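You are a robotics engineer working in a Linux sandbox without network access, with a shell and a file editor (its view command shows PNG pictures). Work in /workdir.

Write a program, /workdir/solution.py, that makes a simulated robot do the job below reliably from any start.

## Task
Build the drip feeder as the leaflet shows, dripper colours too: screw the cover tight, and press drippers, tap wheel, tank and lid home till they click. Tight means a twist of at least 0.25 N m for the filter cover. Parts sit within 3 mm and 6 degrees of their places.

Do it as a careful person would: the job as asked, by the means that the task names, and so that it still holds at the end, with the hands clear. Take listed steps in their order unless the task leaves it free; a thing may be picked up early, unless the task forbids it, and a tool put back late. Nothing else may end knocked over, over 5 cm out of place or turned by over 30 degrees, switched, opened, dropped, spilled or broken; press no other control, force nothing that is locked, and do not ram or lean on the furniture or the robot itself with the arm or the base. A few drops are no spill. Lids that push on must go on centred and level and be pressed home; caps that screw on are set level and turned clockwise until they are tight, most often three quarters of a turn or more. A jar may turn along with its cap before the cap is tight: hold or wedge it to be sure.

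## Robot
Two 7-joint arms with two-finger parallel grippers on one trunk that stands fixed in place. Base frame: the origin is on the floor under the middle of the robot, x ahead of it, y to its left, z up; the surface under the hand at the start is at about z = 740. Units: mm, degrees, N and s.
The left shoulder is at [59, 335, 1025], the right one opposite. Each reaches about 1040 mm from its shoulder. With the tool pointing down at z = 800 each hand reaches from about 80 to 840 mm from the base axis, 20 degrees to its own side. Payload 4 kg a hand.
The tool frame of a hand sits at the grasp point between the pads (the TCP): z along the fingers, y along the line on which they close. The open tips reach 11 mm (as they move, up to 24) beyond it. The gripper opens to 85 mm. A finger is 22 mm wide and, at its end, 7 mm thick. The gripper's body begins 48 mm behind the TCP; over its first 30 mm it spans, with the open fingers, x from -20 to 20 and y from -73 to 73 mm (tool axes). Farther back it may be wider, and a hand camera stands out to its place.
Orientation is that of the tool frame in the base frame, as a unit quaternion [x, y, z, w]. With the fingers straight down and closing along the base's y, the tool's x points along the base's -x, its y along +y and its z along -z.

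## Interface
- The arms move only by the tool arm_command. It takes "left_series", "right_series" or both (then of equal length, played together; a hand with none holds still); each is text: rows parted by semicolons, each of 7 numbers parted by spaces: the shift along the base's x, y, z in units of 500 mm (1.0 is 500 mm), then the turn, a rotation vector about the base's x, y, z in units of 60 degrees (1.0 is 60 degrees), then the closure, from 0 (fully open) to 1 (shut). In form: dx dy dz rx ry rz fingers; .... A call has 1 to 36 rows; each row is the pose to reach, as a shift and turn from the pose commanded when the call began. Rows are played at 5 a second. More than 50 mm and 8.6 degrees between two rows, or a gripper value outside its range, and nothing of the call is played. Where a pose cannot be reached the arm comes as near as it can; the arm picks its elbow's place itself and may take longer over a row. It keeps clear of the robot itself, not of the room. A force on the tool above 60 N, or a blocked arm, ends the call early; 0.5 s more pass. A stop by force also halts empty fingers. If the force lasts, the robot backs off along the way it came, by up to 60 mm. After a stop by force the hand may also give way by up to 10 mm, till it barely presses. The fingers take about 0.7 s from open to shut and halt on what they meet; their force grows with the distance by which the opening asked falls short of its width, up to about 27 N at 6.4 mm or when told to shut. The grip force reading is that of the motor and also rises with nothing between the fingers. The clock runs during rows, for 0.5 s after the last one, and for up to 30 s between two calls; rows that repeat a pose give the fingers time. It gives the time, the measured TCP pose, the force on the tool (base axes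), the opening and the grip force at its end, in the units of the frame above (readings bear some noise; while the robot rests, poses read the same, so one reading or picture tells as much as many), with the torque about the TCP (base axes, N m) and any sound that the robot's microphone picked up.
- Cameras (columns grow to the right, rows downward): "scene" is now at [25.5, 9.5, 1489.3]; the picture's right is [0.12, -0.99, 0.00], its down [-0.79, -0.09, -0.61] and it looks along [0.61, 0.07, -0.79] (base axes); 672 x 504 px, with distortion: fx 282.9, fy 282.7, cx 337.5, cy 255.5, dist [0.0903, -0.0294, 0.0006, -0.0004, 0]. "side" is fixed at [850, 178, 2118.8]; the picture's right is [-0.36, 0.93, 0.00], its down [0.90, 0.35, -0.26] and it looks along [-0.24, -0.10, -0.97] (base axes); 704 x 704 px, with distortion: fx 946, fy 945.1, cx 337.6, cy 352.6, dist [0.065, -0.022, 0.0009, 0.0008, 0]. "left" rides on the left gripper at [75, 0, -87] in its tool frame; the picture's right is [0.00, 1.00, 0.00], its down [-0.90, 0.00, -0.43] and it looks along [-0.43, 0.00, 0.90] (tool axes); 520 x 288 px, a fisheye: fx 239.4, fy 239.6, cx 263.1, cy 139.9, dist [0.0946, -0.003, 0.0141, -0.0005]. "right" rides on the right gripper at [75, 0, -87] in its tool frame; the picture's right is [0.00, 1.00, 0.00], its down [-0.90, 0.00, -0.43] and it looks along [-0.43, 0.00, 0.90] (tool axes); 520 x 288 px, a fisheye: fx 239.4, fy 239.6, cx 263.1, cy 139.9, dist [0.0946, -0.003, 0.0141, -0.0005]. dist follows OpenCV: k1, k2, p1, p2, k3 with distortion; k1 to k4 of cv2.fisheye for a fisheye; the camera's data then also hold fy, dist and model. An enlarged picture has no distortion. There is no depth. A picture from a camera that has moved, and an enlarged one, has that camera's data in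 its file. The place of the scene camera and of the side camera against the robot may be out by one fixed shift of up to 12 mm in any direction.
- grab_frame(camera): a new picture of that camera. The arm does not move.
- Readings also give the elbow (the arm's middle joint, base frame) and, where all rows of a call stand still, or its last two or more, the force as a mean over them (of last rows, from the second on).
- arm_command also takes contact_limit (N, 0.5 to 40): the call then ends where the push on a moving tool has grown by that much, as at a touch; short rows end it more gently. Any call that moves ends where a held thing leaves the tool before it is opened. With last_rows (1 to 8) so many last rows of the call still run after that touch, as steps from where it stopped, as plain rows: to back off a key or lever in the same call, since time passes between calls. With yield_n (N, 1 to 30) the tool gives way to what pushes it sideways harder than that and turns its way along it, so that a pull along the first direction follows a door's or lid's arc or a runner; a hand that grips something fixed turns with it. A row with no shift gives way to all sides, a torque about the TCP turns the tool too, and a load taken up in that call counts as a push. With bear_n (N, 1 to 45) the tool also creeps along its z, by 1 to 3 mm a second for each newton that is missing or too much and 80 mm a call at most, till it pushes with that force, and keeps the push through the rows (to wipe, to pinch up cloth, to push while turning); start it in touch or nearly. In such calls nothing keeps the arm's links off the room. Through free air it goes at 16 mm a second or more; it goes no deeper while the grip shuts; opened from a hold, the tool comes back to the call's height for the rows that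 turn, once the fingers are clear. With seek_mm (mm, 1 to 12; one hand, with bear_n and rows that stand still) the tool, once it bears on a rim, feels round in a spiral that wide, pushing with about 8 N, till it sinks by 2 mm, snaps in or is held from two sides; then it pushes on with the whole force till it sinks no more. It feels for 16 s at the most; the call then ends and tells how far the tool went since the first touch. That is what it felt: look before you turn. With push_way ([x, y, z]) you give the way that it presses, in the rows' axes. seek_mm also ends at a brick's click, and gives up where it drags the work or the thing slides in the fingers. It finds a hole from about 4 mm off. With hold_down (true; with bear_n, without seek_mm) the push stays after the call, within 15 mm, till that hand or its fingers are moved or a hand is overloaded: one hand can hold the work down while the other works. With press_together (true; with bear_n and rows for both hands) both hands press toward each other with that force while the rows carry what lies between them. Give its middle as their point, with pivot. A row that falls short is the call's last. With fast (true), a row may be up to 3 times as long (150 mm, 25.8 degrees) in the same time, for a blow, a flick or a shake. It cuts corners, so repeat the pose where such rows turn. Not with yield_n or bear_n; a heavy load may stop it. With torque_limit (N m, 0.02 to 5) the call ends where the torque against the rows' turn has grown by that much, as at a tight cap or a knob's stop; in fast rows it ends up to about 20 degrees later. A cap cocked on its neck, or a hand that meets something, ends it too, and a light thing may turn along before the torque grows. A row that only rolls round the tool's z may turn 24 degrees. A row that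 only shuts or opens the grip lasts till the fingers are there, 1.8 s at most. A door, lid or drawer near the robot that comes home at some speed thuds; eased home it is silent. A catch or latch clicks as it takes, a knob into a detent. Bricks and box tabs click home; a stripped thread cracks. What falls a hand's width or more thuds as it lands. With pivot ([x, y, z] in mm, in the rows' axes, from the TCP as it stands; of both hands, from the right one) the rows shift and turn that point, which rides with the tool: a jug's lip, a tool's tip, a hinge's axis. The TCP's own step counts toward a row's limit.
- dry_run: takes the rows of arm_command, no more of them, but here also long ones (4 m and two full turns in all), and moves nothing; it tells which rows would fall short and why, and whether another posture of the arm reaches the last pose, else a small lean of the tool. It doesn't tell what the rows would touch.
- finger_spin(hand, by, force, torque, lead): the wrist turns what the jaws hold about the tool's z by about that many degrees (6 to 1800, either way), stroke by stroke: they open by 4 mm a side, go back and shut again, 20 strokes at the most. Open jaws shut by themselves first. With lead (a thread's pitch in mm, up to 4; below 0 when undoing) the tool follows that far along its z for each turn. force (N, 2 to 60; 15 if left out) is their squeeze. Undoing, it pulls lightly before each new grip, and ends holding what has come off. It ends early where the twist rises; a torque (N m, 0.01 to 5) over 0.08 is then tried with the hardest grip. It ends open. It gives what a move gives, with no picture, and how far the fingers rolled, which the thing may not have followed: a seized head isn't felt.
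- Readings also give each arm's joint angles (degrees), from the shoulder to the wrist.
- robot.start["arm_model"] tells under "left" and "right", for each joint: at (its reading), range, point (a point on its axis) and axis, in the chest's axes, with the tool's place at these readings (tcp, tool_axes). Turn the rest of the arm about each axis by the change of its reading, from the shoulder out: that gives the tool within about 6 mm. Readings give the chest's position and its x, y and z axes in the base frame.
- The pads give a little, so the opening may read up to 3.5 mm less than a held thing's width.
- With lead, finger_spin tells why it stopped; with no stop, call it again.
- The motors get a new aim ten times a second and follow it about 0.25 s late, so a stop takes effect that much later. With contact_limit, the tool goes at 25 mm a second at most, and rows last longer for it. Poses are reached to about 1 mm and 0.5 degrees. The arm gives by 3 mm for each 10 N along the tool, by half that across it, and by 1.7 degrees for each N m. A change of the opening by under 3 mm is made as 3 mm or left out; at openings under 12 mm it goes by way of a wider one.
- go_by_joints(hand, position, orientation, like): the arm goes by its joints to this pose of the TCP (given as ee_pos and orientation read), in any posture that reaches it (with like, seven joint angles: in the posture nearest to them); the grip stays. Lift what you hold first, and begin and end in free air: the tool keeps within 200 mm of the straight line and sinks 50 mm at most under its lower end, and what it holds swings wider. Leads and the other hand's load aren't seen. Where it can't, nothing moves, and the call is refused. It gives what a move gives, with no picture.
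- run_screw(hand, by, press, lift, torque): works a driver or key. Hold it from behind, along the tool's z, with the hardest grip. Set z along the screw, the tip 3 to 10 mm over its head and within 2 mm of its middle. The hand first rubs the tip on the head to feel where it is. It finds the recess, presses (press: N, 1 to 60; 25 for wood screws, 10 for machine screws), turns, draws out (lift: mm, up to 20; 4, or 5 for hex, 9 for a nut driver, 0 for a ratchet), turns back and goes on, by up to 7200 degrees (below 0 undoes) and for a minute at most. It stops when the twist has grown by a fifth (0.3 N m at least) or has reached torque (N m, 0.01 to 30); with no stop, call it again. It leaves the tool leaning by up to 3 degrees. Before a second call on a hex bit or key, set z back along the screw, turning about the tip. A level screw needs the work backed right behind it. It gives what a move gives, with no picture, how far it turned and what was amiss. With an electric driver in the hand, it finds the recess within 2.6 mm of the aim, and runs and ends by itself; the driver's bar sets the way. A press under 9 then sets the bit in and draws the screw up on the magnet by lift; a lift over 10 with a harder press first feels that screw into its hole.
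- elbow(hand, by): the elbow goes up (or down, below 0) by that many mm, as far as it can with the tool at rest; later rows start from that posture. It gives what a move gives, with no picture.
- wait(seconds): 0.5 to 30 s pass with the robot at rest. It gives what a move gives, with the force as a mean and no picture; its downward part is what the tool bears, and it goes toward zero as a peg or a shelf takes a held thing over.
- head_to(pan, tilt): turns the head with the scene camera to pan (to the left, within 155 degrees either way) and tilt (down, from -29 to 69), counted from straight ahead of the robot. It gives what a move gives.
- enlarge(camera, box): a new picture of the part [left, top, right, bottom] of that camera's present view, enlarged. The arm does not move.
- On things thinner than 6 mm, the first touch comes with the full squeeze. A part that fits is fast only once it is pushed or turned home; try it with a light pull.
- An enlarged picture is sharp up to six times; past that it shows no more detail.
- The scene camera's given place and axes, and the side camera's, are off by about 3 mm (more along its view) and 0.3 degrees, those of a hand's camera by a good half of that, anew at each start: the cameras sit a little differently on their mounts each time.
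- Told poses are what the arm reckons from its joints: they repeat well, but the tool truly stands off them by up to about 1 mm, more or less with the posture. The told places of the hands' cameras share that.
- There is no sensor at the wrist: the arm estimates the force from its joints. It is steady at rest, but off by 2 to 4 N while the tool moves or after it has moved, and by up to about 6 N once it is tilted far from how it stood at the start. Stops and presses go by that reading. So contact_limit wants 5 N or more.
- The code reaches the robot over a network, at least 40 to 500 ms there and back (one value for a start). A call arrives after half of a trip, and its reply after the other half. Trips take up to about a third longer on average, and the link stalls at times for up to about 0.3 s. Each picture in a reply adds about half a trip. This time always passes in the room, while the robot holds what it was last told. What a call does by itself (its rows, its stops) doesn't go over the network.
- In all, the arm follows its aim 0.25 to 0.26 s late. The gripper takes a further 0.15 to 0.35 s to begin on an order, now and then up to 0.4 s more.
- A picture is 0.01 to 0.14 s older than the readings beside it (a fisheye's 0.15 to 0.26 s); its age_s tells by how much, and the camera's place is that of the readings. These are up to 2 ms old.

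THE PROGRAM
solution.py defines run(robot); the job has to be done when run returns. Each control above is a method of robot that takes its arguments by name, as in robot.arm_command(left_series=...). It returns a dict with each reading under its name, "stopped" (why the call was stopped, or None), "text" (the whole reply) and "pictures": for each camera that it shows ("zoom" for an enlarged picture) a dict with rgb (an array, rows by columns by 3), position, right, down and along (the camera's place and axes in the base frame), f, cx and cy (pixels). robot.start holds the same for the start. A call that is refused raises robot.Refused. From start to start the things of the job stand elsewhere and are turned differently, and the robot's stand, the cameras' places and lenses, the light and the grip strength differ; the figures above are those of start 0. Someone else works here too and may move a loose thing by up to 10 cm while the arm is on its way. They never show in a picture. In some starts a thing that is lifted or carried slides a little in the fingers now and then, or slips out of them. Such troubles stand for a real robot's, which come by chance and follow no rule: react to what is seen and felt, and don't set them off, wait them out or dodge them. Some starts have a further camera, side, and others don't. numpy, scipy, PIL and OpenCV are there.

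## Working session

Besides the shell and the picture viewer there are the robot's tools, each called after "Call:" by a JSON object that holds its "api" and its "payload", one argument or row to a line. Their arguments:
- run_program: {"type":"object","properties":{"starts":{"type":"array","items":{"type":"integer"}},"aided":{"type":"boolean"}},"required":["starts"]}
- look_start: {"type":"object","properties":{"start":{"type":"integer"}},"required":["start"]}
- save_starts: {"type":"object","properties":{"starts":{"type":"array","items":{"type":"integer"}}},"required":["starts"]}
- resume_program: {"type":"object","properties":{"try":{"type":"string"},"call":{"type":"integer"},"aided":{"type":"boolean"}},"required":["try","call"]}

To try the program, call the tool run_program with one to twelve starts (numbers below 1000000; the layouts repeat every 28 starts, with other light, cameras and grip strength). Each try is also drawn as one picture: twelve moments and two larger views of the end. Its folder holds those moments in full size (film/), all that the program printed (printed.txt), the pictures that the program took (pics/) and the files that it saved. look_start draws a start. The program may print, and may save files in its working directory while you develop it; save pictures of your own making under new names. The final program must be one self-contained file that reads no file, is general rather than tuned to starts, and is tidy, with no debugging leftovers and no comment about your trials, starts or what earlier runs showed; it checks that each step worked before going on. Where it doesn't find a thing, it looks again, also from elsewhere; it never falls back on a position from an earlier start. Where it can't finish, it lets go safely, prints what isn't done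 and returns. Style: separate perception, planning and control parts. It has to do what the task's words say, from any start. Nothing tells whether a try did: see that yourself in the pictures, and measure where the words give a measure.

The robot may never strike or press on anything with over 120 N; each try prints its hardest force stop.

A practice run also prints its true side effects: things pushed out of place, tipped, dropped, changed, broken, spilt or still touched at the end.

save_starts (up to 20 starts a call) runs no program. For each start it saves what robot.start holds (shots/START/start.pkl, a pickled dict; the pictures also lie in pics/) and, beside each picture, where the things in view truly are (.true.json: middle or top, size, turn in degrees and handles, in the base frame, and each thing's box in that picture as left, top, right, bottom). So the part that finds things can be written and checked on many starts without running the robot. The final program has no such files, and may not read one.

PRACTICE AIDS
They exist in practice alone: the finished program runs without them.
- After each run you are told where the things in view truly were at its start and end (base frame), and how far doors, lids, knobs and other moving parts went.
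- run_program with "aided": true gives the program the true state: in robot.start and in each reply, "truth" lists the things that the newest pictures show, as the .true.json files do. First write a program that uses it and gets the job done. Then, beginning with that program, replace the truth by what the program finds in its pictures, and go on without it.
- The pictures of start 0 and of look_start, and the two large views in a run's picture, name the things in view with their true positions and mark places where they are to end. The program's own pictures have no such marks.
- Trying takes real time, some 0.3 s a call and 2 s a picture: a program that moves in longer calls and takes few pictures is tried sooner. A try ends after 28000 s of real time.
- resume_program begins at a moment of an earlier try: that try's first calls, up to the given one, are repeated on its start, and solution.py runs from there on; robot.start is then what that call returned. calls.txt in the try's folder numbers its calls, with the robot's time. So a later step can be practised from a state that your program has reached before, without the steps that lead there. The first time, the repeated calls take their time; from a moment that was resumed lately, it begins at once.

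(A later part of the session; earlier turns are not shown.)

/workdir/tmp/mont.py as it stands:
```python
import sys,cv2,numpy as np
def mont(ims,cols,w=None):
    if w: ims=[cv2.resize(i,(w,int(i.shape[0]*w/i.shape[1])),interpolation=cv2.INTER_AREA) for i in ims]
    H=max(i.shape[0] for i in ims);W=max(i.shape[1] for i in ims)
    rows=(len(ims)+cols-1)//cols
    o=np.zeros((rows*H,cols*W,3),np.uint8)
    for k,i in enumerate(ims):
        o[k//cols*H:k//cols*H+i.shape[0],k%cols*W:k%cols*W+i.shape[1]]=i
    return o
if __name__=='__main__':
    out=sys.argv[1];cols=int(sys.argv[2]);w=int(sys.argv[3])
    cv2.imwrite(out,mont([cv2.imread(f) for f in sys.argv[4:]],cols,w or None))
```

Call:
{"api": "run_program", "payload": {
  "starts": [4,14],
  "aided": true
}}

```text
start 4: the program ran to its end; ended at 690 s after 347 calls; force stops 0; side effects: none; picture: runs/011_start4/film.png
truly, at the start (base frame, mm): filter screen middle [532.0, 273.0, 776.0], turned 18.0 degrees; orange seal middle [611.0, 174.0, 756.0], turned -10.0 degrees; filter cover middle [506.0, 361.0, 772.0], turned 123.0 degrees; feed tank middle [710.0, 239.0, 777.0], turned -70.0 degrees; tank lid middle [698.0, 117.0, 763.0], turned 159.0 degrees; tap wheel middle [672.0, -309.0, 757.0], turned 26.0 degrees; red dripper middle [501.0, -356.0, 750.0], turned 64.0 degrees; green dripper middle [505.0, -180.0, 773.0], turned -90.0 degrees; blue dripper middle [590.0, -350.0, 750.0], turned 30.0 degrees; red dripper middle [438.0, -115.0, 750.0], turned 110.0 degrees; blue dripper middle [531.0, -238.0, 760.0], turned 150.0 degrees; green dripper middle [536.0, -289.0, 760.0], turned -14.0 degrees; straining cloth middle [570.0, -501.0, 760.0], its own corners [[536.0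, -445.0, 741.0], [521.0, -545.0, 741.0], [592.0, -580.0, 741.0], [628.0, -405.0, 741.0]], 29% lying open; feeder base middle [557.0, 10.0, 780.0], turned -90.0 degrees; plywood board middle [590.0, 10.0, 755.0], turned -90.0 degrees; drip feeder leaflet middle [860.0, 10.0, 873.0], turned -90.0 degrees
truly, at the end (base frame, mm): filter screen middle [592.0, 56.0, 792.0], turned 6.0 degrees; orange seal middle [592.0, 56.0, 819.0], turned -22.0 degrees; filter cover middle [592.0, 55.0, 823.0], turned 141.0 degrees; feed tank middle [592.0, 55.0, 894.0], turned 110.0 degrees; tank lid middle [592.0, 55.0, 957.0], turned 173.0 degrees; tap wheel middle [592.0, -50.0, 797.0], turned 25.0 degrees; red dripper middle [518.0, 110.0, 794.0], turned 149.0 degrees; green dripper middle [518.0, 70.0, 794.0], turned -80.0 degrees; blue dripper middle [516.0, 42.0, 798.0], turned -54.0 degrees; red dripper middle [518.0, -10.0, 794.0], turned 108.0 degrees; blue dripper middle [518.0, -50.0, 794.0], turned -143.0 degrees; green dripper middle [518.0, -90.0, 794.0], turned 53.0 degrees; straining cloth middle [570.0, -501.0, 760.0], its own corners [[536.0, -445.0, 741.0], [521.0, -545.0, 741.0], [592.0, -580.0, 741.0], [628.0, -405.0, 741.0]], 29% lying open

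start 14: the program ran to its end; ended at 426 s after 194 calls; force stops 0; side effects: none; picture: runs/011_start14/film.png
truly, at the start (base frame, mm): filter screen middle [613.0, 227.0, 776.0], turned 149.0 degrees; orange seal middle [781.0, 41.0, 749.0], turned 97.0 degrees; filter cover middle [503.0, 343.0, 770.0], turned 86.0 degrees; feed tank middle [852.0, 270.0, 767.0], turned 171.0 degrees; tank lid middle [741.0, 142.0, 763.0], turned -145.0 degrees; tap wheel middle [687.0, -293.0, 757.0], turned -85.0 degrees; red dripper middle [470.0, -34.0, 750.0], turned 157.0 degrees; green dripper middle [463.0, -81.0, 750.0], turned 174.0 degrees; blue dripper middle [581.0, -172.0, 760.0], turned -19.0 degrees; red dripper middle [546.0, -351.0, 750.0], turned 156.0 degrees; blue dripper middle [604.0, -341.0, 751.0], turned -74.0 degrees; green dripper middle [584.0, -251.0, 760.0], turned -31.0 degrees; feeder base middle [607.0, 10.0, 780.0], turned -90.0 degrees; plywood board middle [640.0, 10.0, 755.0], turned -90.0 degrees
truly, at the end (base frame, mm): filter screen middle [613.0, 227.0, 776.0], turned 149.0 degrees; orange seal middle [781.0, 41.0, 749.0], turned 97.0 degrees; filter cover middle [503.0, 343.0, 770.0], turned 86.0 degrees; feed tank middle [852.0, 270.0, 767.0], turned 171.0 degrees; tank lid middle [741.0, 142.0, 763.0], turned -145.0 degrees; tap wheel middle [687.0, -293.0, 757.0], turned -85.0 degrees; red dripper middle [568.0, 110.0, 794.0], turned 25.0 degrees; green dripper middle [568.0, 70.0, 794.0], turned 5.0 degrees; blue dripper middle [568.0, -50.0, 794.0], turned 66.0 degrees; red dripper middle [568.0, -10.0, 794.0], turned 130.0 degrees; blue dripper middle [568.0, 30.0, 794.0], turned -168.0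 degrees; green dripper middle [583.0, -259.0, 761.0], turned -36.0 degrees; straining cloth middle [620.0, -501.0, 760.0], its own corners [[586.0, -445.0, 741.0], [571.0, -545.0, 741.0], [642.0, -580.0, 741.0], [678.0, -405.0, 741.0]], 29% lying open
```

```bash
cd /workdir && head -c 9000 runs/011_start4/log.txt
```

```text
  #2 t3 l 11 p [ 379.8  559.7 1000.1] F [ 0.9 -0.4  0.7] Tz -0.01 o 60.5 g 0.1
  #5 t8 r 16 p [ 379.6 -560.2 1000.1] F [ 0.9  2.1 -0.9] Tz -0.15 o 60.5 g 0.0
  #16 t18 r 17 p [532.2  19.3 949.8] F [ 0.2 -0.1 -0.4] Tz -0.08 o 60.5 g 0.1
 d0 survey 12/12 10s [79, 74, 76, 71, 88, 78, 90, 75, 90, 74, 62, 68]
prepared head [ 3.6 -8.1 -0.2] feeder [556.3  11.7 750.7] 0.71 board [588.3  12.1 750.3] cams [ 1.   0.5 -2.6] [-2.3 -0.4  4.4]
== green dripper fit right c1.4 at [ 502.9 -178.4  774. ] ax [-0. -0. -1.] mid [ 0.   0.  20.4] open 37.0 z [ 0.  0. -1.] gz [ 0.  0. -1.] 3.7s
  #19 t36 r 8 p [ 501.4 -178.5  864.8] F [ 1.   1.1 -0.5] Tz -0.08 o 37.2 g 0.0
 d1 again green dripper moved [ 1.  -0.1  0.2] ax [0.03, -0.0, 1.0] s 0.52 err [-1.1  1.4  1.2] tilt 0/2
  #21 t38 r 3 p [ 505.8 -179.   821.7] F [0.4 1.6 0.7] Tz 0.06 o 37.2 g 0.0
  #22 t40 r 7 contact_limit=8 p [ 504.2 -178.1  795.4] F [1.3 0.  1. ] Tz -0.02 o 37.2 g 0.1
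  #23 t42 r 3 p [ 504.2 -178.2  795.6] F [0.9 0.6 1.9] Tz -0.02 o 20.7 g 43.4
  #24 t44 r 4 p [ 504.2 -178.4  840.5] F [ 0.6  0.4 -2.7] Tz -0.25 o 20.7 g 43.5
  #26 t47 r 10 p [516.7  72.  848.3] F [1.1 0.7 0.3] Tz -0.06 o 20.7 g 43.9
 d2 held slid [-1.6  0.7  2.2] swung [1.3 0.7 0. ] s 0.87 err [-0.5  2.2 -2.3] tilt 3/1
  mate shift [-0.  -0.2  0. ]
  #28 t49 r 3 p [514.6  68.9 838.1] F [0.9 0.3 0. ] Tz -0.15 o 20.7 g 43.6
 d3 held slid [-0.6  0.1  0.6] swung [0.1 0.  0. ] s 0.88 err [ 0.9  2.1 -2. ] tilt 2/0
  mate shift [ 0.2 -0.4  0. ]
  #30 t51 r 2 p [513.2  69.1 835.1] F [1.1 1.  0.6] Tz -0.02 o 20.7 g 43.6
  #31 t54 r 11 contact_limit=6 p [515.5  70.  816.8] F [0.7 0.7 4.2] Tz 0.09 o 20.7 g 44.0 STOP stopped in row 11 (right hand): the force on the tool changed by as much as was asked; the commanded pose now lies on the row's line, as far along as the tool got stopped in row 11 (right hand): the force on the tool changed by as much as was asked; the commanded pose now lies on the row's line, as far along as the tool got
touch [ 1.5  0.9 -1.7]
  #32 t56 r 8 bear_n=25 push_way=[0, 0, -1] p [515.8  69.9 815.3] F [-2.2 -3.  24.4] Tz 0.15 o 20.4 g 43.5 heard: snap
pressed [ 1.8  0.8 -3.2]
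  #33 t59 r 3 p [515.9  70.  815.4] F [0.6 0.5 0.2] Tz 0.02 o 27.2 g 0.2
released [ 1.9  0.9 -3.1]
  #34 t61 r 6 p [513.9  68.6 849.6] F [ 0.7  1.3 -2.2] Tz -0.22 o 27.2 g 0.0
  #35 t62 r 2 p [513.9  68.6 849.7] F [ 0.6  1.4 -2.2] Tz -0.21 o 27.2 g 0.1
seated [ 0.3 -0.2 -1. ] [0. 0. 1.] 0.72
== red dripper fit right c5.0 at [ 498.8 -354.6  750.7] ax [-0.6 -0.  -0.8] mid [ 0.1 -0.  23.9] open 37.0 z [ 0.4  0.7 -0.6] gz [ 0.5 -0.3 -0.8] 3.6s
  #38 t72 r 22 p [ 465.3 -422.1  806.8] F [-0.9  1.1 -0.5] Tz -0.2 o 37.2 g 0.1
 d4 again red dripper moved [ 2.9  0.1 -0.3] ax [-0.43, -0.9, -0.03] s 0.8 err [0.7 1.5 0.4] tilt 90/91
  #40 t74 r 3 p [ 482.9 -393.2  778.6] F [-1.  -1.1 -0.7] Tz -0.14 o 37.2 g 0.1
  #41 t76 r 7 contact_limit=8 p [ 493.3 -372.8  763.1] F [-0.1 -1.8 -0.8] Tz -0.05 o 37.2 g 0.1
  #42 t78 r 3 p [ 492.9 -372.8  763.7] F [-0.9 -1.8 -0.6] Tz -0.12 o 20.7 g 43.5
  #43 t80 r 4 p [ 492.9 -372.7  809. ] F [-0.4 -0.1 -3.1] Tz -0.36 o 20.7 g 44.0
  #45 t85 r 22 p [504.6 118.2 847.2] F [0.1 0.4 0.6] Tz 0.02 o 20.7 g 43.6
 d5 held slid [-0.7  0.3 -0.4] swung [-0.3 -0.3  0.2] s 0.79 err [-0.2  0.3 -1.1] tilt 1/0
  mate shift [-0.5  0.5  0. ]
  #47 t87 r 3 p [502.9 119.3 833.7] F [ 1.4  0.  -0.6] Tz -0.07 o 20.7 g 43.6
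 d6 held slid [ 0.5 -0.  -0.3] swung [-0.1 -0.7  0.1] s 0.76 err [-0.4  0.6 -0.7] tilt 1/1
  mate shift [-0.2  0.2  0. ]
  #49 t89 r 2 p [504.2 117.9 831.4] F [-0.2  1.3 -2.2] Tz -0.19 o 20.7 g 43.3
  #50 t92 r 11 contact_limit=6 p [505.7 117.8 813.8] F [0.6 0.4 1.1] Tz 0.03 o 20.7 g 43.9 STOP stopped in row 9 (right hand): the force on the tool changed by as much as was asked; the commanded pose now lies on the row's line, as far along as the tool got stopped in row 9 (right hand): the force on the tool changed by as much as was asked; the commanded pose now lies on the row's line, as far along as the tool got
touch [ 1.2 -0.5 -0.2]
  #51 t94 r 8 bear_n=25 push_way=[0, 0, -1] p [505.8 118.  812.3] F [-5.1 -7.9 24.7] Tz -0.05 o 20.7 g 43.8 heard: snap
pressed [ 1.3 -0.3 -1.7]
  #52 t96 r 3 p [505.8 117.9 812.2] F [0.4 0.1 0.1] Tz 0.02 o 27.7 g 0.1
released [ 1.3 -0.4 -1.8]
  #53 t98 r 6 p [493.  126.2 843.9] F [ 1.1  0.2 -1.5] Tz -0.24 o 27.7 g 0.1
  #54 t99 r 2 p [492.9 126.2 843.8] F [ 1.1  0.3 -1.7] Tz -0.26 o 27.7 g 0.1
seated [-0.2  0.5 -1. ] [ 0. -0.  1.] 0.88
== blue dripper fit right c6.7 at [ 587.9 -349.   750.4] ax [ 0.8 -0.  -0.5] mid [-3.6 -0.  23.9] open 31.0 z [ 0.5  0.3 -0.8] gz [-0.3  0.8 -0.5] 2.6s
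  #57 t107 r 17 p [ 540.9 -376.   827.7] F [ 0.8  0.2 -1.1] Tz -0.06 o 31.6 g 0.1
 d7 again blue dripper moved [1.3 0.  0. ] ax [-0.86, -0.5, -0.03] s 0.64 err [-0.8  1.   0.4] tilt 90/92
  #59 t110 r 3 p [ 561.2 -365.2  790.9] F [-0.4 -1.4  0.2] Tz 0.19 o 31.6 g 0.1
  #60 t112 r 7 contact_limit=8 p [ 574.6 -357.8  767.6] F [-0.8 -1.6  0.7] Tz 0.1 o 31.6 g 0.2
  #61 t114 r 3 p [ 574.6 -357.9  767.7] F [-0.8 -1.5  0.9] Tz 0.09 o 20.7 g 43.3
  #62 t115 r 4 p [ 574.9 -357.7  813.1] F [ 0.6 -0.5 -2.5] Tz -0.12 o 20.7 g 43.8
  #64 t120 r 20 p [521.8  14.9 844.3] F [-0.4 -1.9  1. ] Tz -0.02 o 20.7 g 44.1
 d8 held slid [-2.2 -0.2  4.2] swung [0.1 1.9 0.2] s 0.51 err [-1.2  2.6 -2.5] tilt 2/2
  mate shift [ 1.4 -0.3  0. ]
  #66 t122 r 2 p [525.1  13.2 835. ] F [-1.3  0.   2.5] Tz -0.08 o 20.7 g 43.4
 d9 held slid [ 0.3 -0.1 -0.2] swung [ 0.1 -0.4  0.1] s 0.6 err [-0.6  3.3 -3.1] tilt 1/0
  mate shift [ 1.5 -0.4  0. ]
  #68 t124 r 2 p [524.3  12.9 832.9] F [-1.   1.3  0.5] Tz 0.01 o 20.7 g 43.6
  #69 t126 r 11 contact_limit=6 p [524.1  12.9 823.6] F [-1.   0.2  2.3] Tz -0.02 o 20.7 g 43.8 STOP stopped in row 6 (right hand): the force on the tool changed by as much as was asked; the commanded pose now lies on the row's line, as far along as the tool got stopped in row 6 (right hand): the force on the tool changed by as much as was asked; the commanded pose now lies on the row's line, as far along as the tool got
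touch [-0.4  0.   8.2]
  #70 t129 r 8 bear_n=25 push_way=[0, 0, -1] p [522.9  17.1 822. ] F [-2.6  2.5 23.9] Tz 0.05 o 20.7 g 43.6
pressed [-1.6  4.2  6.6]
  #71 t131 r 3 p [522.9  16.9 822.1] F [-0.4 -0.8  0.6] Tz -0.04 o 27.7 g 0.1
released [-1.6  4.   6.7]
  #72 t133 r 6 p [532.2  -9.4 851.1] F [-1.8  0.9 -1.7] Tz -0.41 o 27.7 g 0.1
  #73 t134 r 2 p [531.9  -9.3 850.7] F [-1.6  0.8 -1.7] Tz -0.39 o 27.7 g 0.1
seated [ 1.6 -0.2  9.3] [ 0. -0.  1.] 0.47
== red dripper fit left c10.3 at [ 436.6 -113.6  750.5] ax [ 1.   0.  -0.2] mid [-3.6 -0.  22.3] open 26.6 z [ 0.2  0.3 -0.9] gz [ 0.7  0.6 -0.2] 2.2s
  #76 t141 r 17 p [ 379.6 -560.5  999.9] F [ 0.7  1.7 -0.7] Tz -0.06 o 27.7 g 0.1
  #78 t146 l 19 p [ 415.  -145.2  834.4] F [ 1.2 -0.6  0. ] Tz 0.01 o 26.3 g 0.0
 d10 again red dripper moved [ 2.2 -2.6 -0.4] ax [0.35, -0.94, -0.01] s 0.75 err [ 0.7 -1.1  0. ] tilt 90/90
== red dripper SHIFT right c1.2 at [ 438.7 -116.1  750. ] ax [-0.2 -1.   0. ] mid [-4.  -0.1 17.7] open 55.02 z [ 0.  0. -1.] gz [ 0. -0. -1.] 6.1s
  #81 t159 l 19 p [ 380.3  560.3 1000.1] F [ 0.8 -0.3  0.1] Tz 0.09 o 26.3 g 0.2
  #83 t164 r 23 p [ 434.8 -116.7  838. ] F [ 1.3 -0.3 -0.5] Tz -0.07 o 55.7 g 0.0
 d11 again red dripper moved [-1.5  2.9  0.3] ax [0.34, -0.94, 0.01] s 0.84 err [-0.8  1.7  0.3] tilt 90/90
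  #85 t167 r 3 p [ 433.8 -114.5  795.8] F [0.3 0.1 2.6] Tz 0.02 o 55.7 g 0.0
  #86 t169 r 7 contact_limit=8 p [ 433.4 -114.7  768.7] F [ 1.8  0.7 -0.4] Tz -0.02 o 55.7 g 0.0
  #87 t171 r 3 p [ 433.4 -114.7  768.9] F [1.8 0.8 0.1] Tz -0.01 o 38.9 g 42.8
  #88 t173 r 4 p [ 433.9 -115.   813.2] F [-1.2  1.2 -1.6] Tz -0.2 o 38.9 g 43.2
  #90 t175 r 6 p [386.3 -30.3 791.7] F [1.2 0.8 0.2] Tz -0.14 o 38.9 g 43.4
  #91 t177 r 6 contact_limit=6 p [386.2 -31.2 769.8] F [0.8 0.4 1.2] Tz 0.05 o 38.9 g 43.4
  #92 t179 r 3 p [386.1 -31.3 769.8] F [0.7 0.4 1.2] Tz 0.05 o 54.9 g 0.1
  #93 t180 r 4 p [385.8 -31.9 840.1] F [ 0.2 -0.1 -1.9] Tz -0.22 o 54.9 g 0.0
== red dripper fit left c4.4 at [390.1 -30.4 751.2] ax [ 1.  -0.  -0.2] mid [-7.1  0.  20.3] open 37.0 z [-0.   0.2 -1. ] gz [ 0.7  0.6 -0.2] 3.1s
  #95 t189 r 21 p [ 380.2 -504.1  982.6] F [ 0.5  1.5 -1.8] Tz -0.03 o 54.9 g 0.0
  #96 t191 r 5 p [ 380.8 -559.8 1000.6] F [0.1 1.9 0.6] Tz -0.18 o 54.9 g 0.0
  #98 t195 l 18 p [394.9 -57.1 837. ] F [1.7 0.4 0.2] Tz 0.06 o 37.2 g 0.1
 d12 again red dripper moved [21.9  1.6 -0.9] ax [0.18, -0.98, -0.0] s 0.72 err [-0.1 -1.8 -0.7] tilt 90/90
  #100 t198 l 3 p [415.1 -46.7 796.2] F [-0.2  0.1  1.7] Tz 0.01 o 37.2 g 0.2
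  #101 t200 l 7 contact_limit=8 p [414.4 -40.7 768.3] F [ 0.8 -0.1  0.4] Tz 0.01 o 37.2 g 0.0
  #102 t202 l 3 p [414.3 -40.9 768.5] F [ 0.8 -0.1  0.4] Tz 0.03 o 20.7 g 43.5
  #103 t204 l 4 p [413.8 -40.7 813.8] F [1.  0.4 0. ] Tz -0.05 o 20.7 g 43.8
  #105 t210 l 23 p [503.1 -20.1 839.5] F [ 3.8 -0.6  0.2] Tz 0.19 o 20.7 g 43.2
 d13 held slid [-3.   0.6  1.8] swung [ 0.1 -2.2  0.3] s 0.7 err [ 1.3  1.  -2. ] tilt 0/2
  mate shift [
```

```bash
cd /workdir && grep -v '^  #' runs/011_start4/log.txt | tail -n +36 | cut -c1-170; python3 tmp/mont.py tmp/m1.png 3 600 runs/011_start4/d00{1,2,5,7,8,9}.jpg
```

```text
 d11 again red dripper moved [-1.5  2.9  0.3] ax [0.34, -0.94, 0.01] s 0.84 err [-0.8  1.7  0.3] tilt 90/90
== red dripper fit left c4.4 at [390.1 -30.4 751.2] ax [ 1.  -0.  -0.2] mid [-7.1  0.  20.3] open 37.0 z [-0.   0.2 -1. ] gz [ 0.7  0.6 -0.2] 3.1s
 d12 again red dripper moved [21.9  1.6 -0.9] ax [0.18, -0.98, -0.0] s 0.72 err [-0.1 -1.8 -0.7] tilt 90/90
 d13 held slid [-3.   0.6  1.8] swung [ 0.1 -2.2  0.3] s 0.7 err [ 1.3  1.  -2. ] tilt 0/2
  mate shift [ 2.2 -1.5  0. ]
 d14 held slid [-0.3  0.   0.6] swung [-0.   0.2 -0.1] s 0.76 err [ 1.7  1.5 -2.4] tilt 2/1
  mate shift [ 1.9 -1.5  0. ]
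touch [0.9 1.1 5.9]
pressed [ 1.7  1.  -3.4]
released [ 1.8  1.1 -3.5]
seated [ 2.1 -1.6 -0.7] [0. 0. 1.] 0.86
== green dripper SHIFT right c3.2 at [ 533.4 -287.7  760.7] ax [ 0.2 -1.  -0. ] mid [ 0.  -0.1 17.7] open 44.49 z [ 0.  0. -1.] gz [ 0. -0. -1.] 4.7s
 d15 again green dripper moved [ 3.  -0.3  0.1] ax [0.24, 0.97, 0.02] s 0.88 err [0.4 1.  0.8] tilt 90/89
== green dripper fit left c4.3 at [ 450.3 -404.8  752.1] ax [ 0.7 -0.  -0.7] mid [-3.6  0.  23.9] open 37.0 z [ 0.5 -0.5 -0.7] gz [-0.5 -0.5 -0.7] 1.8s
 d16 again green dripper moved [-2.3  3.1 -2.2] ax [-0.71, 0.7, 0.01] s 0.56 err [-2.   4.2 -0.1] tilt 90/90
 d17 held slid [-3.3  0.4  3.3] swung [0.  0.1 0. ] s 0.71 err [-0.3  0.2 -0.1] tilt 1/1
  mate shift [ 1.4 -1.   0. ]
 d18 held slid [-1.   0.   1.7] swung [-0.3  0.2 -0.3] s 0.84 err [-0.3 -0.2 -2.7] tilt 0/0
  mate shift [ 1.3 -1.1  0. ]
touch [-0.1 -0.1 -1.7]
pressed [-0.3 -0.3 -2.9]
released [-0.4 -0.3 -2.9]
seated [ 1.1 -1.4 -2.3] [-0. -0.  1.] 0.68
== blue dripper SHIFT right c5.1 at [ 529.  -236.3  761.1] ax [ 0.5 -0.9 -0. ] mid [ 0.  -0.2 18. ] open 52.5 z [ 0.  0. -1.] gz [ 0. -0. -1.] 1.8s
 d19 again blue dripper moved [ 3.3 -0.2 -0.3] ax [0.49, 0.87, 0.01] s 0.76 err [1.4 1.5 0.8] tilt 90/90
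TROUBLE nothing in the fingers
 d20 survey 7/7 13s [70, 90, 75, 87, 74, 64, 69]
== blue dripper SHIFT right c4.6 at [ 532.4 -227.6  760.7] ax [ 0.8 -0.6  0. ] mid [-0.   0.1 16.5] open 31.66 z [ 0.  0. -1.] gz [-0.  0. -1.] 1.6s
 d21 again blue dripper moved [3.1 0.2 0.3] ax [0.7, 0.71, 0.01] s 0.74 err [0.6 1.6 1. ] tilt 90/90
== blue dripper fit right c4.4 at [391.  -30.7 752.1] ax [ 0.9  0.  -0.4] mid [-7.1  0.  22.3] open 37.0 z [ 0.2 -0.4 -0.9] gz [ 0.   0.9 -0.4] 1.5s
 d22 again blue dripper moved [ 4.3  6.9 -1.7] ax [-0.09, 1.0, -0.0] s 0.75 err [-0.7  2.2 -0.6] tilt 90/90
 d23 held slid [-2.4 -0.4  2.4] swung [-0.1 -2.2 -0.2] s 0.52 err [ 0.2  1.5 -1.4] tilt 1/2
  mate shift [ 1.1 -0.7  0. ]
 d24 held slid [ 0.2 -0.3  0.5] swung [-0.  -0.1 -0. ] s 0.53 err [ 0.2  2.1 -1.8] tilt 2/0
  mate shift [ 1.2 -0.4  0. ]
touch [-0.2  0.2 -0.9]
pressed [ 0.   0.3 -2.9]
released [-0.1  0.4 -2.8]
seated [ 1.4 -0.3 -0.9] [0. 0. 1.] 0.8
== tap wheel fit right c1.1 at [ 669.8 -307.5  757.8] ax [ 0. -0. -1.] mid [-0.   0.  19.8] open 48.0 z [ 0. -0. -1.] gz [ 0.  0. -1.] 0.7s
 d25 again tap wheel moved [ 1.8  1.  -0.6] ax [-0.03, -0.04, 1.0] s 0.75 err [-0.4  2.5  0.2] tilt 0/3
 d26 again tap wheel moved [ 0.8 -0.5  0.4] ax [-0.05, -0.02, 1.0] s 0.81 err [0.4 2.  0.6] tilt 0/3
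 d27 again tap wheel moved [ 0.1 -0.1  0.3] ax [-0.06, 0.0, 1.0] s 0.82 err [0.6 1.8 0.9] tilt 0/3
 d28 held slid [-0.5 -0.1  0.2] swung [ 1.7 -0.8  0. ] s 0.44 err [-0.5  0.3 -0.1] tilt 8/2
  mate shift [0. 0. 0.]
 d29 held slid [-0.1  0.1  0. ] swung [ 1.9 -0.1  0. ] s 0.43 err [-0.6  1.   0. ] tilt 7/2
  mate shift [0. 0. 0.]
touch [ 0.1 -0.6  2.7]
pressed [-0.5 -0.7 -0.3]
released [ 0.5 -0.8 -0.6]
seated [ 0.2 -0.3  1. ] [-0. -0.  1.] 0.86
== filter screen fit left c2.0 at [531.4 275.6 776.7] ax [-0.  0. -1.] mid [-0.  -0.  43.7] open 46.0 z [ 0.  0. -1.] gz [ 0.  0. -1.] 2.9s
 d30 again filter screen moved [-0.6 -1.7 -0.5] ax [0.0, 0.0, 1.0] s 0.73 err [-1.2  0.9  0.2] tilt 0/0
 d31 held slid [-0.8  0.3  0.7] swung [ 1.5  0.2 -0. ] s 0.64 err [-0.3  1.  -0.3] tilt 1/2
  mate shift [-0.5 -0.1  0. ]
 d32 held slid [-0.2 -0.2  0.1] swung [0.1 0.2 0. ] s 0.64 err [-0.7  0.9 -0.7] tilt 0/0
  mate shift [-0.5 -0.1  0. ]
touch [ 0.7 -0.  -3.5]
released [ 0.6  0.6 -5.9]
seated [-0.5  0.2 -2.8] [-0.  0.  1.] 0.88
== orange seal fit left c1.1 at [610.1 176.1 756.9] ax [ 0. -0. -1.] mid [-0.  -0.  22.1] open 48.0 z [ 0. -0. -1.] gz [ 0.  0. -1.] 1.3s
 d33 again orange seal moved [-0.3 -2.2 -0. ] ax [-0.01, -0.01, 1.0] s 0.9 err [-1.2 -0.2  0.9] tilt 0/1
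 d34 held slid [-5.   0.5  7.2] swung [  0.2 -25.9   0. ] s 0.54 err [ 2.4  3.2 -6.7] tilt 1/26
  mate shift [-0.7 -1.   0. ]
 d35 held slid [-1.1 -0.3  0.8] swung [-0.4 -0.7 -0.2] s 0.65 err [ 1.   1.  -8.2] tilt 26/1
  mate shift [-0.3  0.6  0. ]
touch [-0.5  0.1 -5.3]
released [-0.5 -0.  -5.9]
seated [-1.4 -0.9  2.3] [-0. -0.  1.] 0.68
== filter cover fit left c0.7 at [505.6 364.  772.2] ax [-0. -0. -1.] mid [ 0.  -0.   9.2] open 74.7 z [-0.  -0.3 -1. ] gz [ 0.  0. -1.] 0.7s
 d36 again filter cover NONE err [ 39.6 -39.    8.2] tilt 0/18
TROUBLE the filter cover is no longer there
 d37 survey 3/3 4s [90, 65, 64]
== filter cover fit left c0.6 at [464.5 405.1 765.3] ax [-0.  0. -1.] mid [ 0.  -0.   9.2] open 74.7 z [ 0.  0. -1.] gz [ 0.  0. -1.] 0.5s
 d38 again filter cover moved [-0.3 -1.6 -0.8] ax [0.0, 0.0, 1.0] s 0.59 err [-1.8  0.5  0.5] tilt 0/0
 d39 held slid [-1.3  0.3 -0.2] swung [ 0.6 -0.8 -0. ] s 0.53 err [ 0.   0.2 -0.2] tilt 0/1
  mate shift [-0.3 -0.3  0. ]
 d40 held slid [ 0.1  0.2 -0.2] swung [-0.2  0.2 -0. ] s 0.56 err [-1.1 -0.1  0.2] tilt 1/0
  mate shift [0. 0. 0.]
touch [ 0.4 -0.8  9.3]
released [0.4 0.3 9.3]
seated [ 0.3 -1.   1.6] [0. 0. 1.] 0.72
== feed tank fit left c2.8 at [709.3 240.4 776.5] ax [ 1.   0.  -0.2] mid [-9.7 -0.  18.5] open 70.0 z [-0.1 -0.5 -0.8] gz [-0.3 -0.9 -0.2] 0.5s
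 d41 again feed tank moved [ 2.1 -1.8 -0.2] ax [0.96, 0.29, -0.01] s 0.84 err [ 1.3 -0.4 -0.7] tilt 91/90
 d42 held slid [-1.6  0.2 -0.9] swung [0.  0.6 0.2] s 0.75 err [0.5 1.3 0.1] tilt 0/0
  mate shift [ 1.5 -0.3  0. ]
 d43 held slid [-0.1 -0.5 -0.2] swung [-0.   0.1 -0. ] s 0.75 err [0.6 1.2 0.1] tilt 0/0
  mate shift [ 1.5 -0.4  0. ]
touch [0.1 0.2 2.7]
pressed [-0.1  0.4  1. ]
released [-0.2  0.4  1. ]
seated [ 1.4 -0.7  1.1] [-0.  0.  1.] 0.9
== tank lid fit left c1.6 at [697.2 119.  763.7] ax [ 0.  0. -1.] mid [-0.  -0.  26.4] open 33.6 z [-0.  0. -1.] gz [ 0.  0. -1.] 0.8s
TROUBLE no clear way
 d44 survey 1/1 1s [76]
== tank lid fit left c1.8 at [696.9 118.6 764.2] ax [ 0. -0. -1.] mid [-0.   0.  26.4] open 33.6 z [-0. -0. -1.] gz [ 0.  0. -1.] 0.8s
 d45 again tank lid moved [ 0.9 -2.4 -0.8] ax [-0.01, 0.05, 1.0] s 0.7 err [-0.2 -0.7  0.4] tilt 0/3
 d46 held slid [-0.3 -0.2  0.6] swung [-0.2 -1.1 -0. ] s 0.52 err [ 0.3 -0.6 -0.6] tilt 3/1
  mate shift [-0.6  0.4  0. ]
 d47 held slid [0.1 0.1 0.1] swung [-0.5 -0.2 -0. ] s 0.52 err [ 0.4 -1.2  0.2] tilt 2/0
  mate shift [-0.9  1.1  0. ]
touch [-0.4  0.2  9.3]
pressed [ 1.3 -2.7 -0.1]
released [ 1.4 -2.8 -0. ]
seated [-0.7  0.8 -5.7] [0. 0. 1.] 0.42
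END cpu 95.96
```

View /workdir/tmp/m1.png

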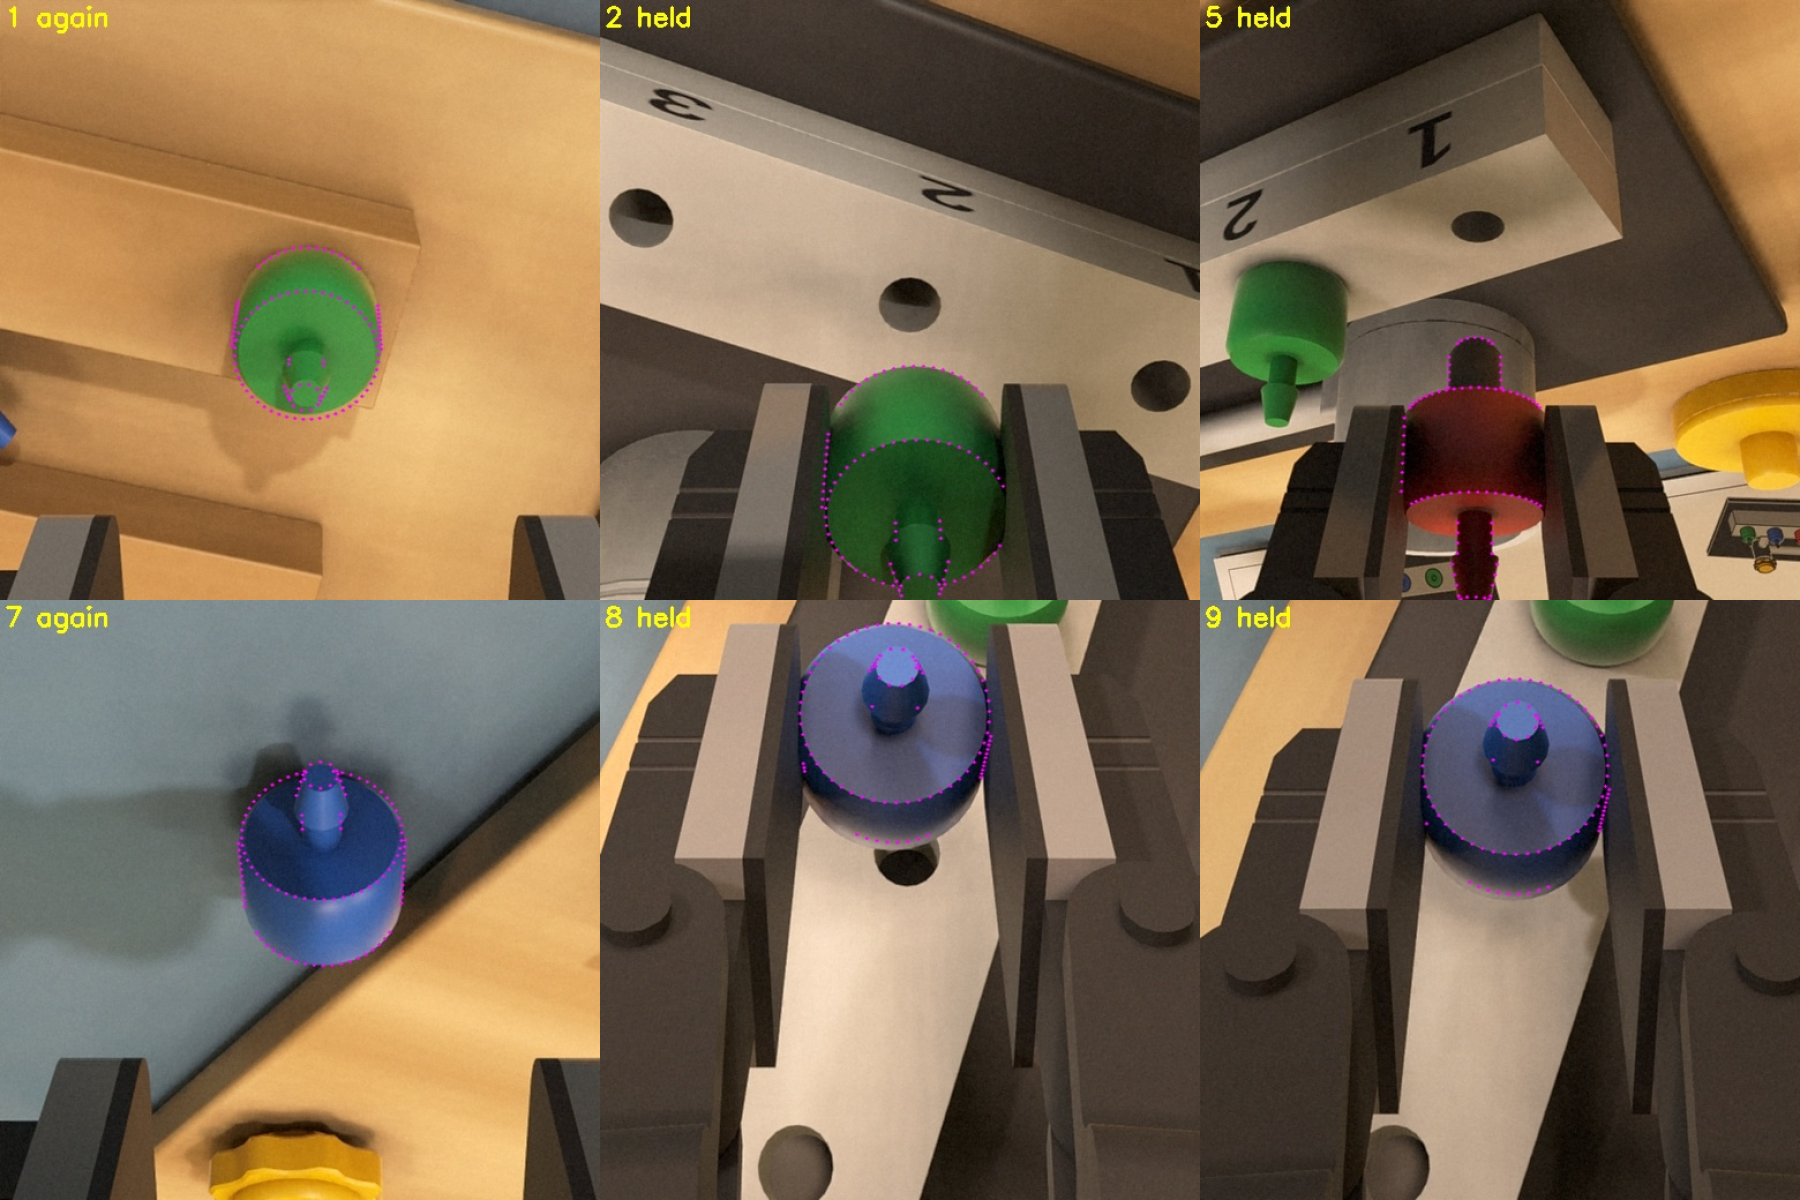

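```bash
cd /workdir && python3 tmp/mont.py tmp/m1.png 4 450 runs/011_start4/d0{25,28,31,34,35,39,42,46}.jpg; awk '/== tap wheel/,0' runs/011_start4/log.txt | grep -E 'contact_limit=6|bear_n|finger_spin|^==' | sed 's/stopped in row [0-9]* ([a-z]* hand): the force on the tool changed by as much as was asked; the commanded pose now lies on the row.s line, as far along as the tool got/LIM/g' | cut -c1-420; grep -v '^  #' runs/011_start14/log.txt | tail -n 22 | cut -c1-170
```

```text
== tap wheel fit right c1.1 at [ 669.8 -307.5  757.8] ax [ 0. -0. -1.] mid [-0.   0.  19.8] open 48.0 z [ 0. -0. -1.] gz [ 0.  0. -1.] 0.7s
  #221 t429 r 11 contact_limit=6 p [592.1 -47.4 818.5] F [-1.2  0.3  2.8] Tz -0.03 o 31.1 g 42.8 STOP LIM LIM
  #222 t432 r 8 bear_n=25 push_way=[0, 0, -1] p [591.5 -47.5 815.5] F [-7.1 -4.5 24.4] Tz 0.04 o 31.1 g 42.1 heard: snap
== filter screen fit left c2.0 at [531.4 275.6 776.7] ax [-0.  0. -1.] mid [-0.  -0.  43.7] open 46.0 z [ 0.  0. -1.] gz [ 0.  0. -1.] 2.9s
  #242 t468 l 23 contact_limit=6 p [590.1  55.4 836.1] F [ 1.5 -1.6  3.3] Tz 0.23 o 29.1 g 43.6
== orange seal fit left c1.1 at [610.1 176.1 756.9] ax [ 0. -0. -1.] mid [-0.  -0.  22.1] open 48.0 z [ 0. -0. -1.] gz [ 0.  0. -1.] 1.3s
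  #260 t495 l 7 contact_limit=6 p [597.2  63.1 846.9] F [0.4 1.  1.5] Tz 0.21 o 29.1 g 7.1
== filter cover fit left c0.7 at [505.6 364.  772.2] ax [-0. -0. -1.] mid [ 0.  -0.   9.2] open 74.7 z [-0.  -0.3 -1. ] gz [ 0.  0. -1.] 0.7s
== filter cover fit left c0.6 at [464.5 405.1 765.3] ax [-0.  0. -1.] mid [ 0.  -0.   9.2] open 74.7 z [ 0.  0. -1.] gz [ 0.  0. -1.] 0.5s
  #291 t540 l 12 contact_limit=6 p [591.   55.  838.7] F [0.7 1.1 0.9] Tz 0.04 o 58.0 g 43.9 STOP LIM LIM
  #293 t605 l finger_spin by=720 force=40 torque=0.4 lead=3 p [592.6  55.5 834.5] F [ 1.8 -0.9  0.7] Tz 0.02 o 72.0 g 0.2 fingers rolled: 720.0 strokes: 5
== feed tank fit left c2.8 at [709.3 240.4 776.5] ax [ 1.   0.  -0.2] mid [-9.7 -0.  18.5] open 70.0 z [-0.1 -0.5 -0.8] gz [-0.3 -0.9 -0.2] 0.5s
  #311 t636 l 11 contact_limit=6 p [597.6  70.1 911.2] F [0.6 0.7 3. ] Tz 0.36 o 53.5 g 44.3 STOP LIM LIM
  #312 t638 l 8 bear_n=25 push_way=[0, 0, -1] p [597.4  70.3 909.5] F [-2.2  3.6 25.3] Tz 0.22 o 53.5 g 44.1 heard: snap
== tank lid fit left c1.6 at [697.2 119.  763.7] ax [ 0.  0. -1.] mid [-0.  -0.  26.4] open 33.6 z [-0.  0. -1.] gz [ 0.  0. -1.] 0.8s
== tank lid fit left c1.8 at [696.9 118.6 764.2] ax [ 0. -0. -1.] mid [-0.   0.  26.4] open 33.6 z [-0. -0. -1.] gz [ 0.  0. -1.] 0.8s
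  #340 t678 l 10 contact_limit=6 p [589.6  57.9 991.5] F [ 0.4 -0.5  0.6] Tz 0.04 o 17.9 g 43.8 STOP LIM LIM
  #341 t680 l 8 bear_n=25 push_way=[0, 0, -1] p [591.3  55.  982.1] F [ 2.1 -2.5 21.8] Tz -0.03 o 17.9 g 43.6 heard: snap
 d16 again blue dripper moved [-1.7 -0.7  0. ] ax [-0.33, -0.95, 0.01] s 0.85 err [-0.8 -0.4  0.5] tilt 90/90
== blue dripper fit left c4.6 at [435.6 -90.  752.2] ax [ 0.9  0.  -0.4] mid [-7.1 -0.  20.3] open 37.0 z [ 0.1  0.4 -0.9] gz [ 0.8  0.5 -0.4] 2.0s
 d17 again blue dripper moved [-0.4 -0.5 -1.9] ax [-0.18, -0.98, -0.01] s 0.7 err [-0.8 -1.5  0.3] tilt 90/91
TROUBLE no clear way
 d18 survey 8/8 17s [77, 72, 85, 74, 71, 59, 81, 52]
== blue dripper fit right c2.6 at [ 411.7 -164.1  752.8] ax [ 0.3  0.  -0.9] mid [-0.1 -0.  22.4] open 37.0 z [-0.2 -0.6 -0.8] gz [ 0.1  0.3 -0.9] 2.5s
 d19 again blue dripper moved [2.2 5.2 1.2] ax [0.22, 0.83, 0.51] s 0.92 err [1.9 5.1 2. ] tilt 60/59
 d20 held slid [-4.3 -0.4  6. ] swung [-0.6 -2.  -0.2] s 0.69 err [-0.1 -0.7 -1.9] tilt 2/2
  mate shift [0.2 0.9 0. ]
 d21 held slid [-0.3  0.2  0.5] swung [0.6 0.3 0.2] s 0.8 err [-0.6 -0.2 -2.9] tilt 1/1
  mate shift [0.4 0.9 0. ]
touch [ 0.  -0.5  6.3]
pressed [-0.3 -0.6 -4.1]
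released [ 0.1 -0.7 -4.8]
seated [0.6 1.9 4.8] [-0.  0.  1.] 0.83
== green dripper SHIFT right c3.9 at [ 583.8 -251.6  760.7] ax [ 0.5 -0.8 -0. ] mid [-0.  -0.2 20.1] open 51.5 z [ 0.  0. -1.] gz [ 0.  0. -1.] 1.5s
 d22 again green dripper moved [ 0.   0.1 -0.2] ax [-0.52, -0.86, -0.0] s 0.88 err [-0.2 -0.5  0.5] tilt 90/90
TROUBLE nothing in the fingers
 d23 survey 7/7 14s [69, 86, 73, 69, 59, 81, 52]
TROUBLE no grasp
 d24 survey 7/7 13s [69, 85, 73, 69, 60, 81, 52]
END cpu 109.66
```

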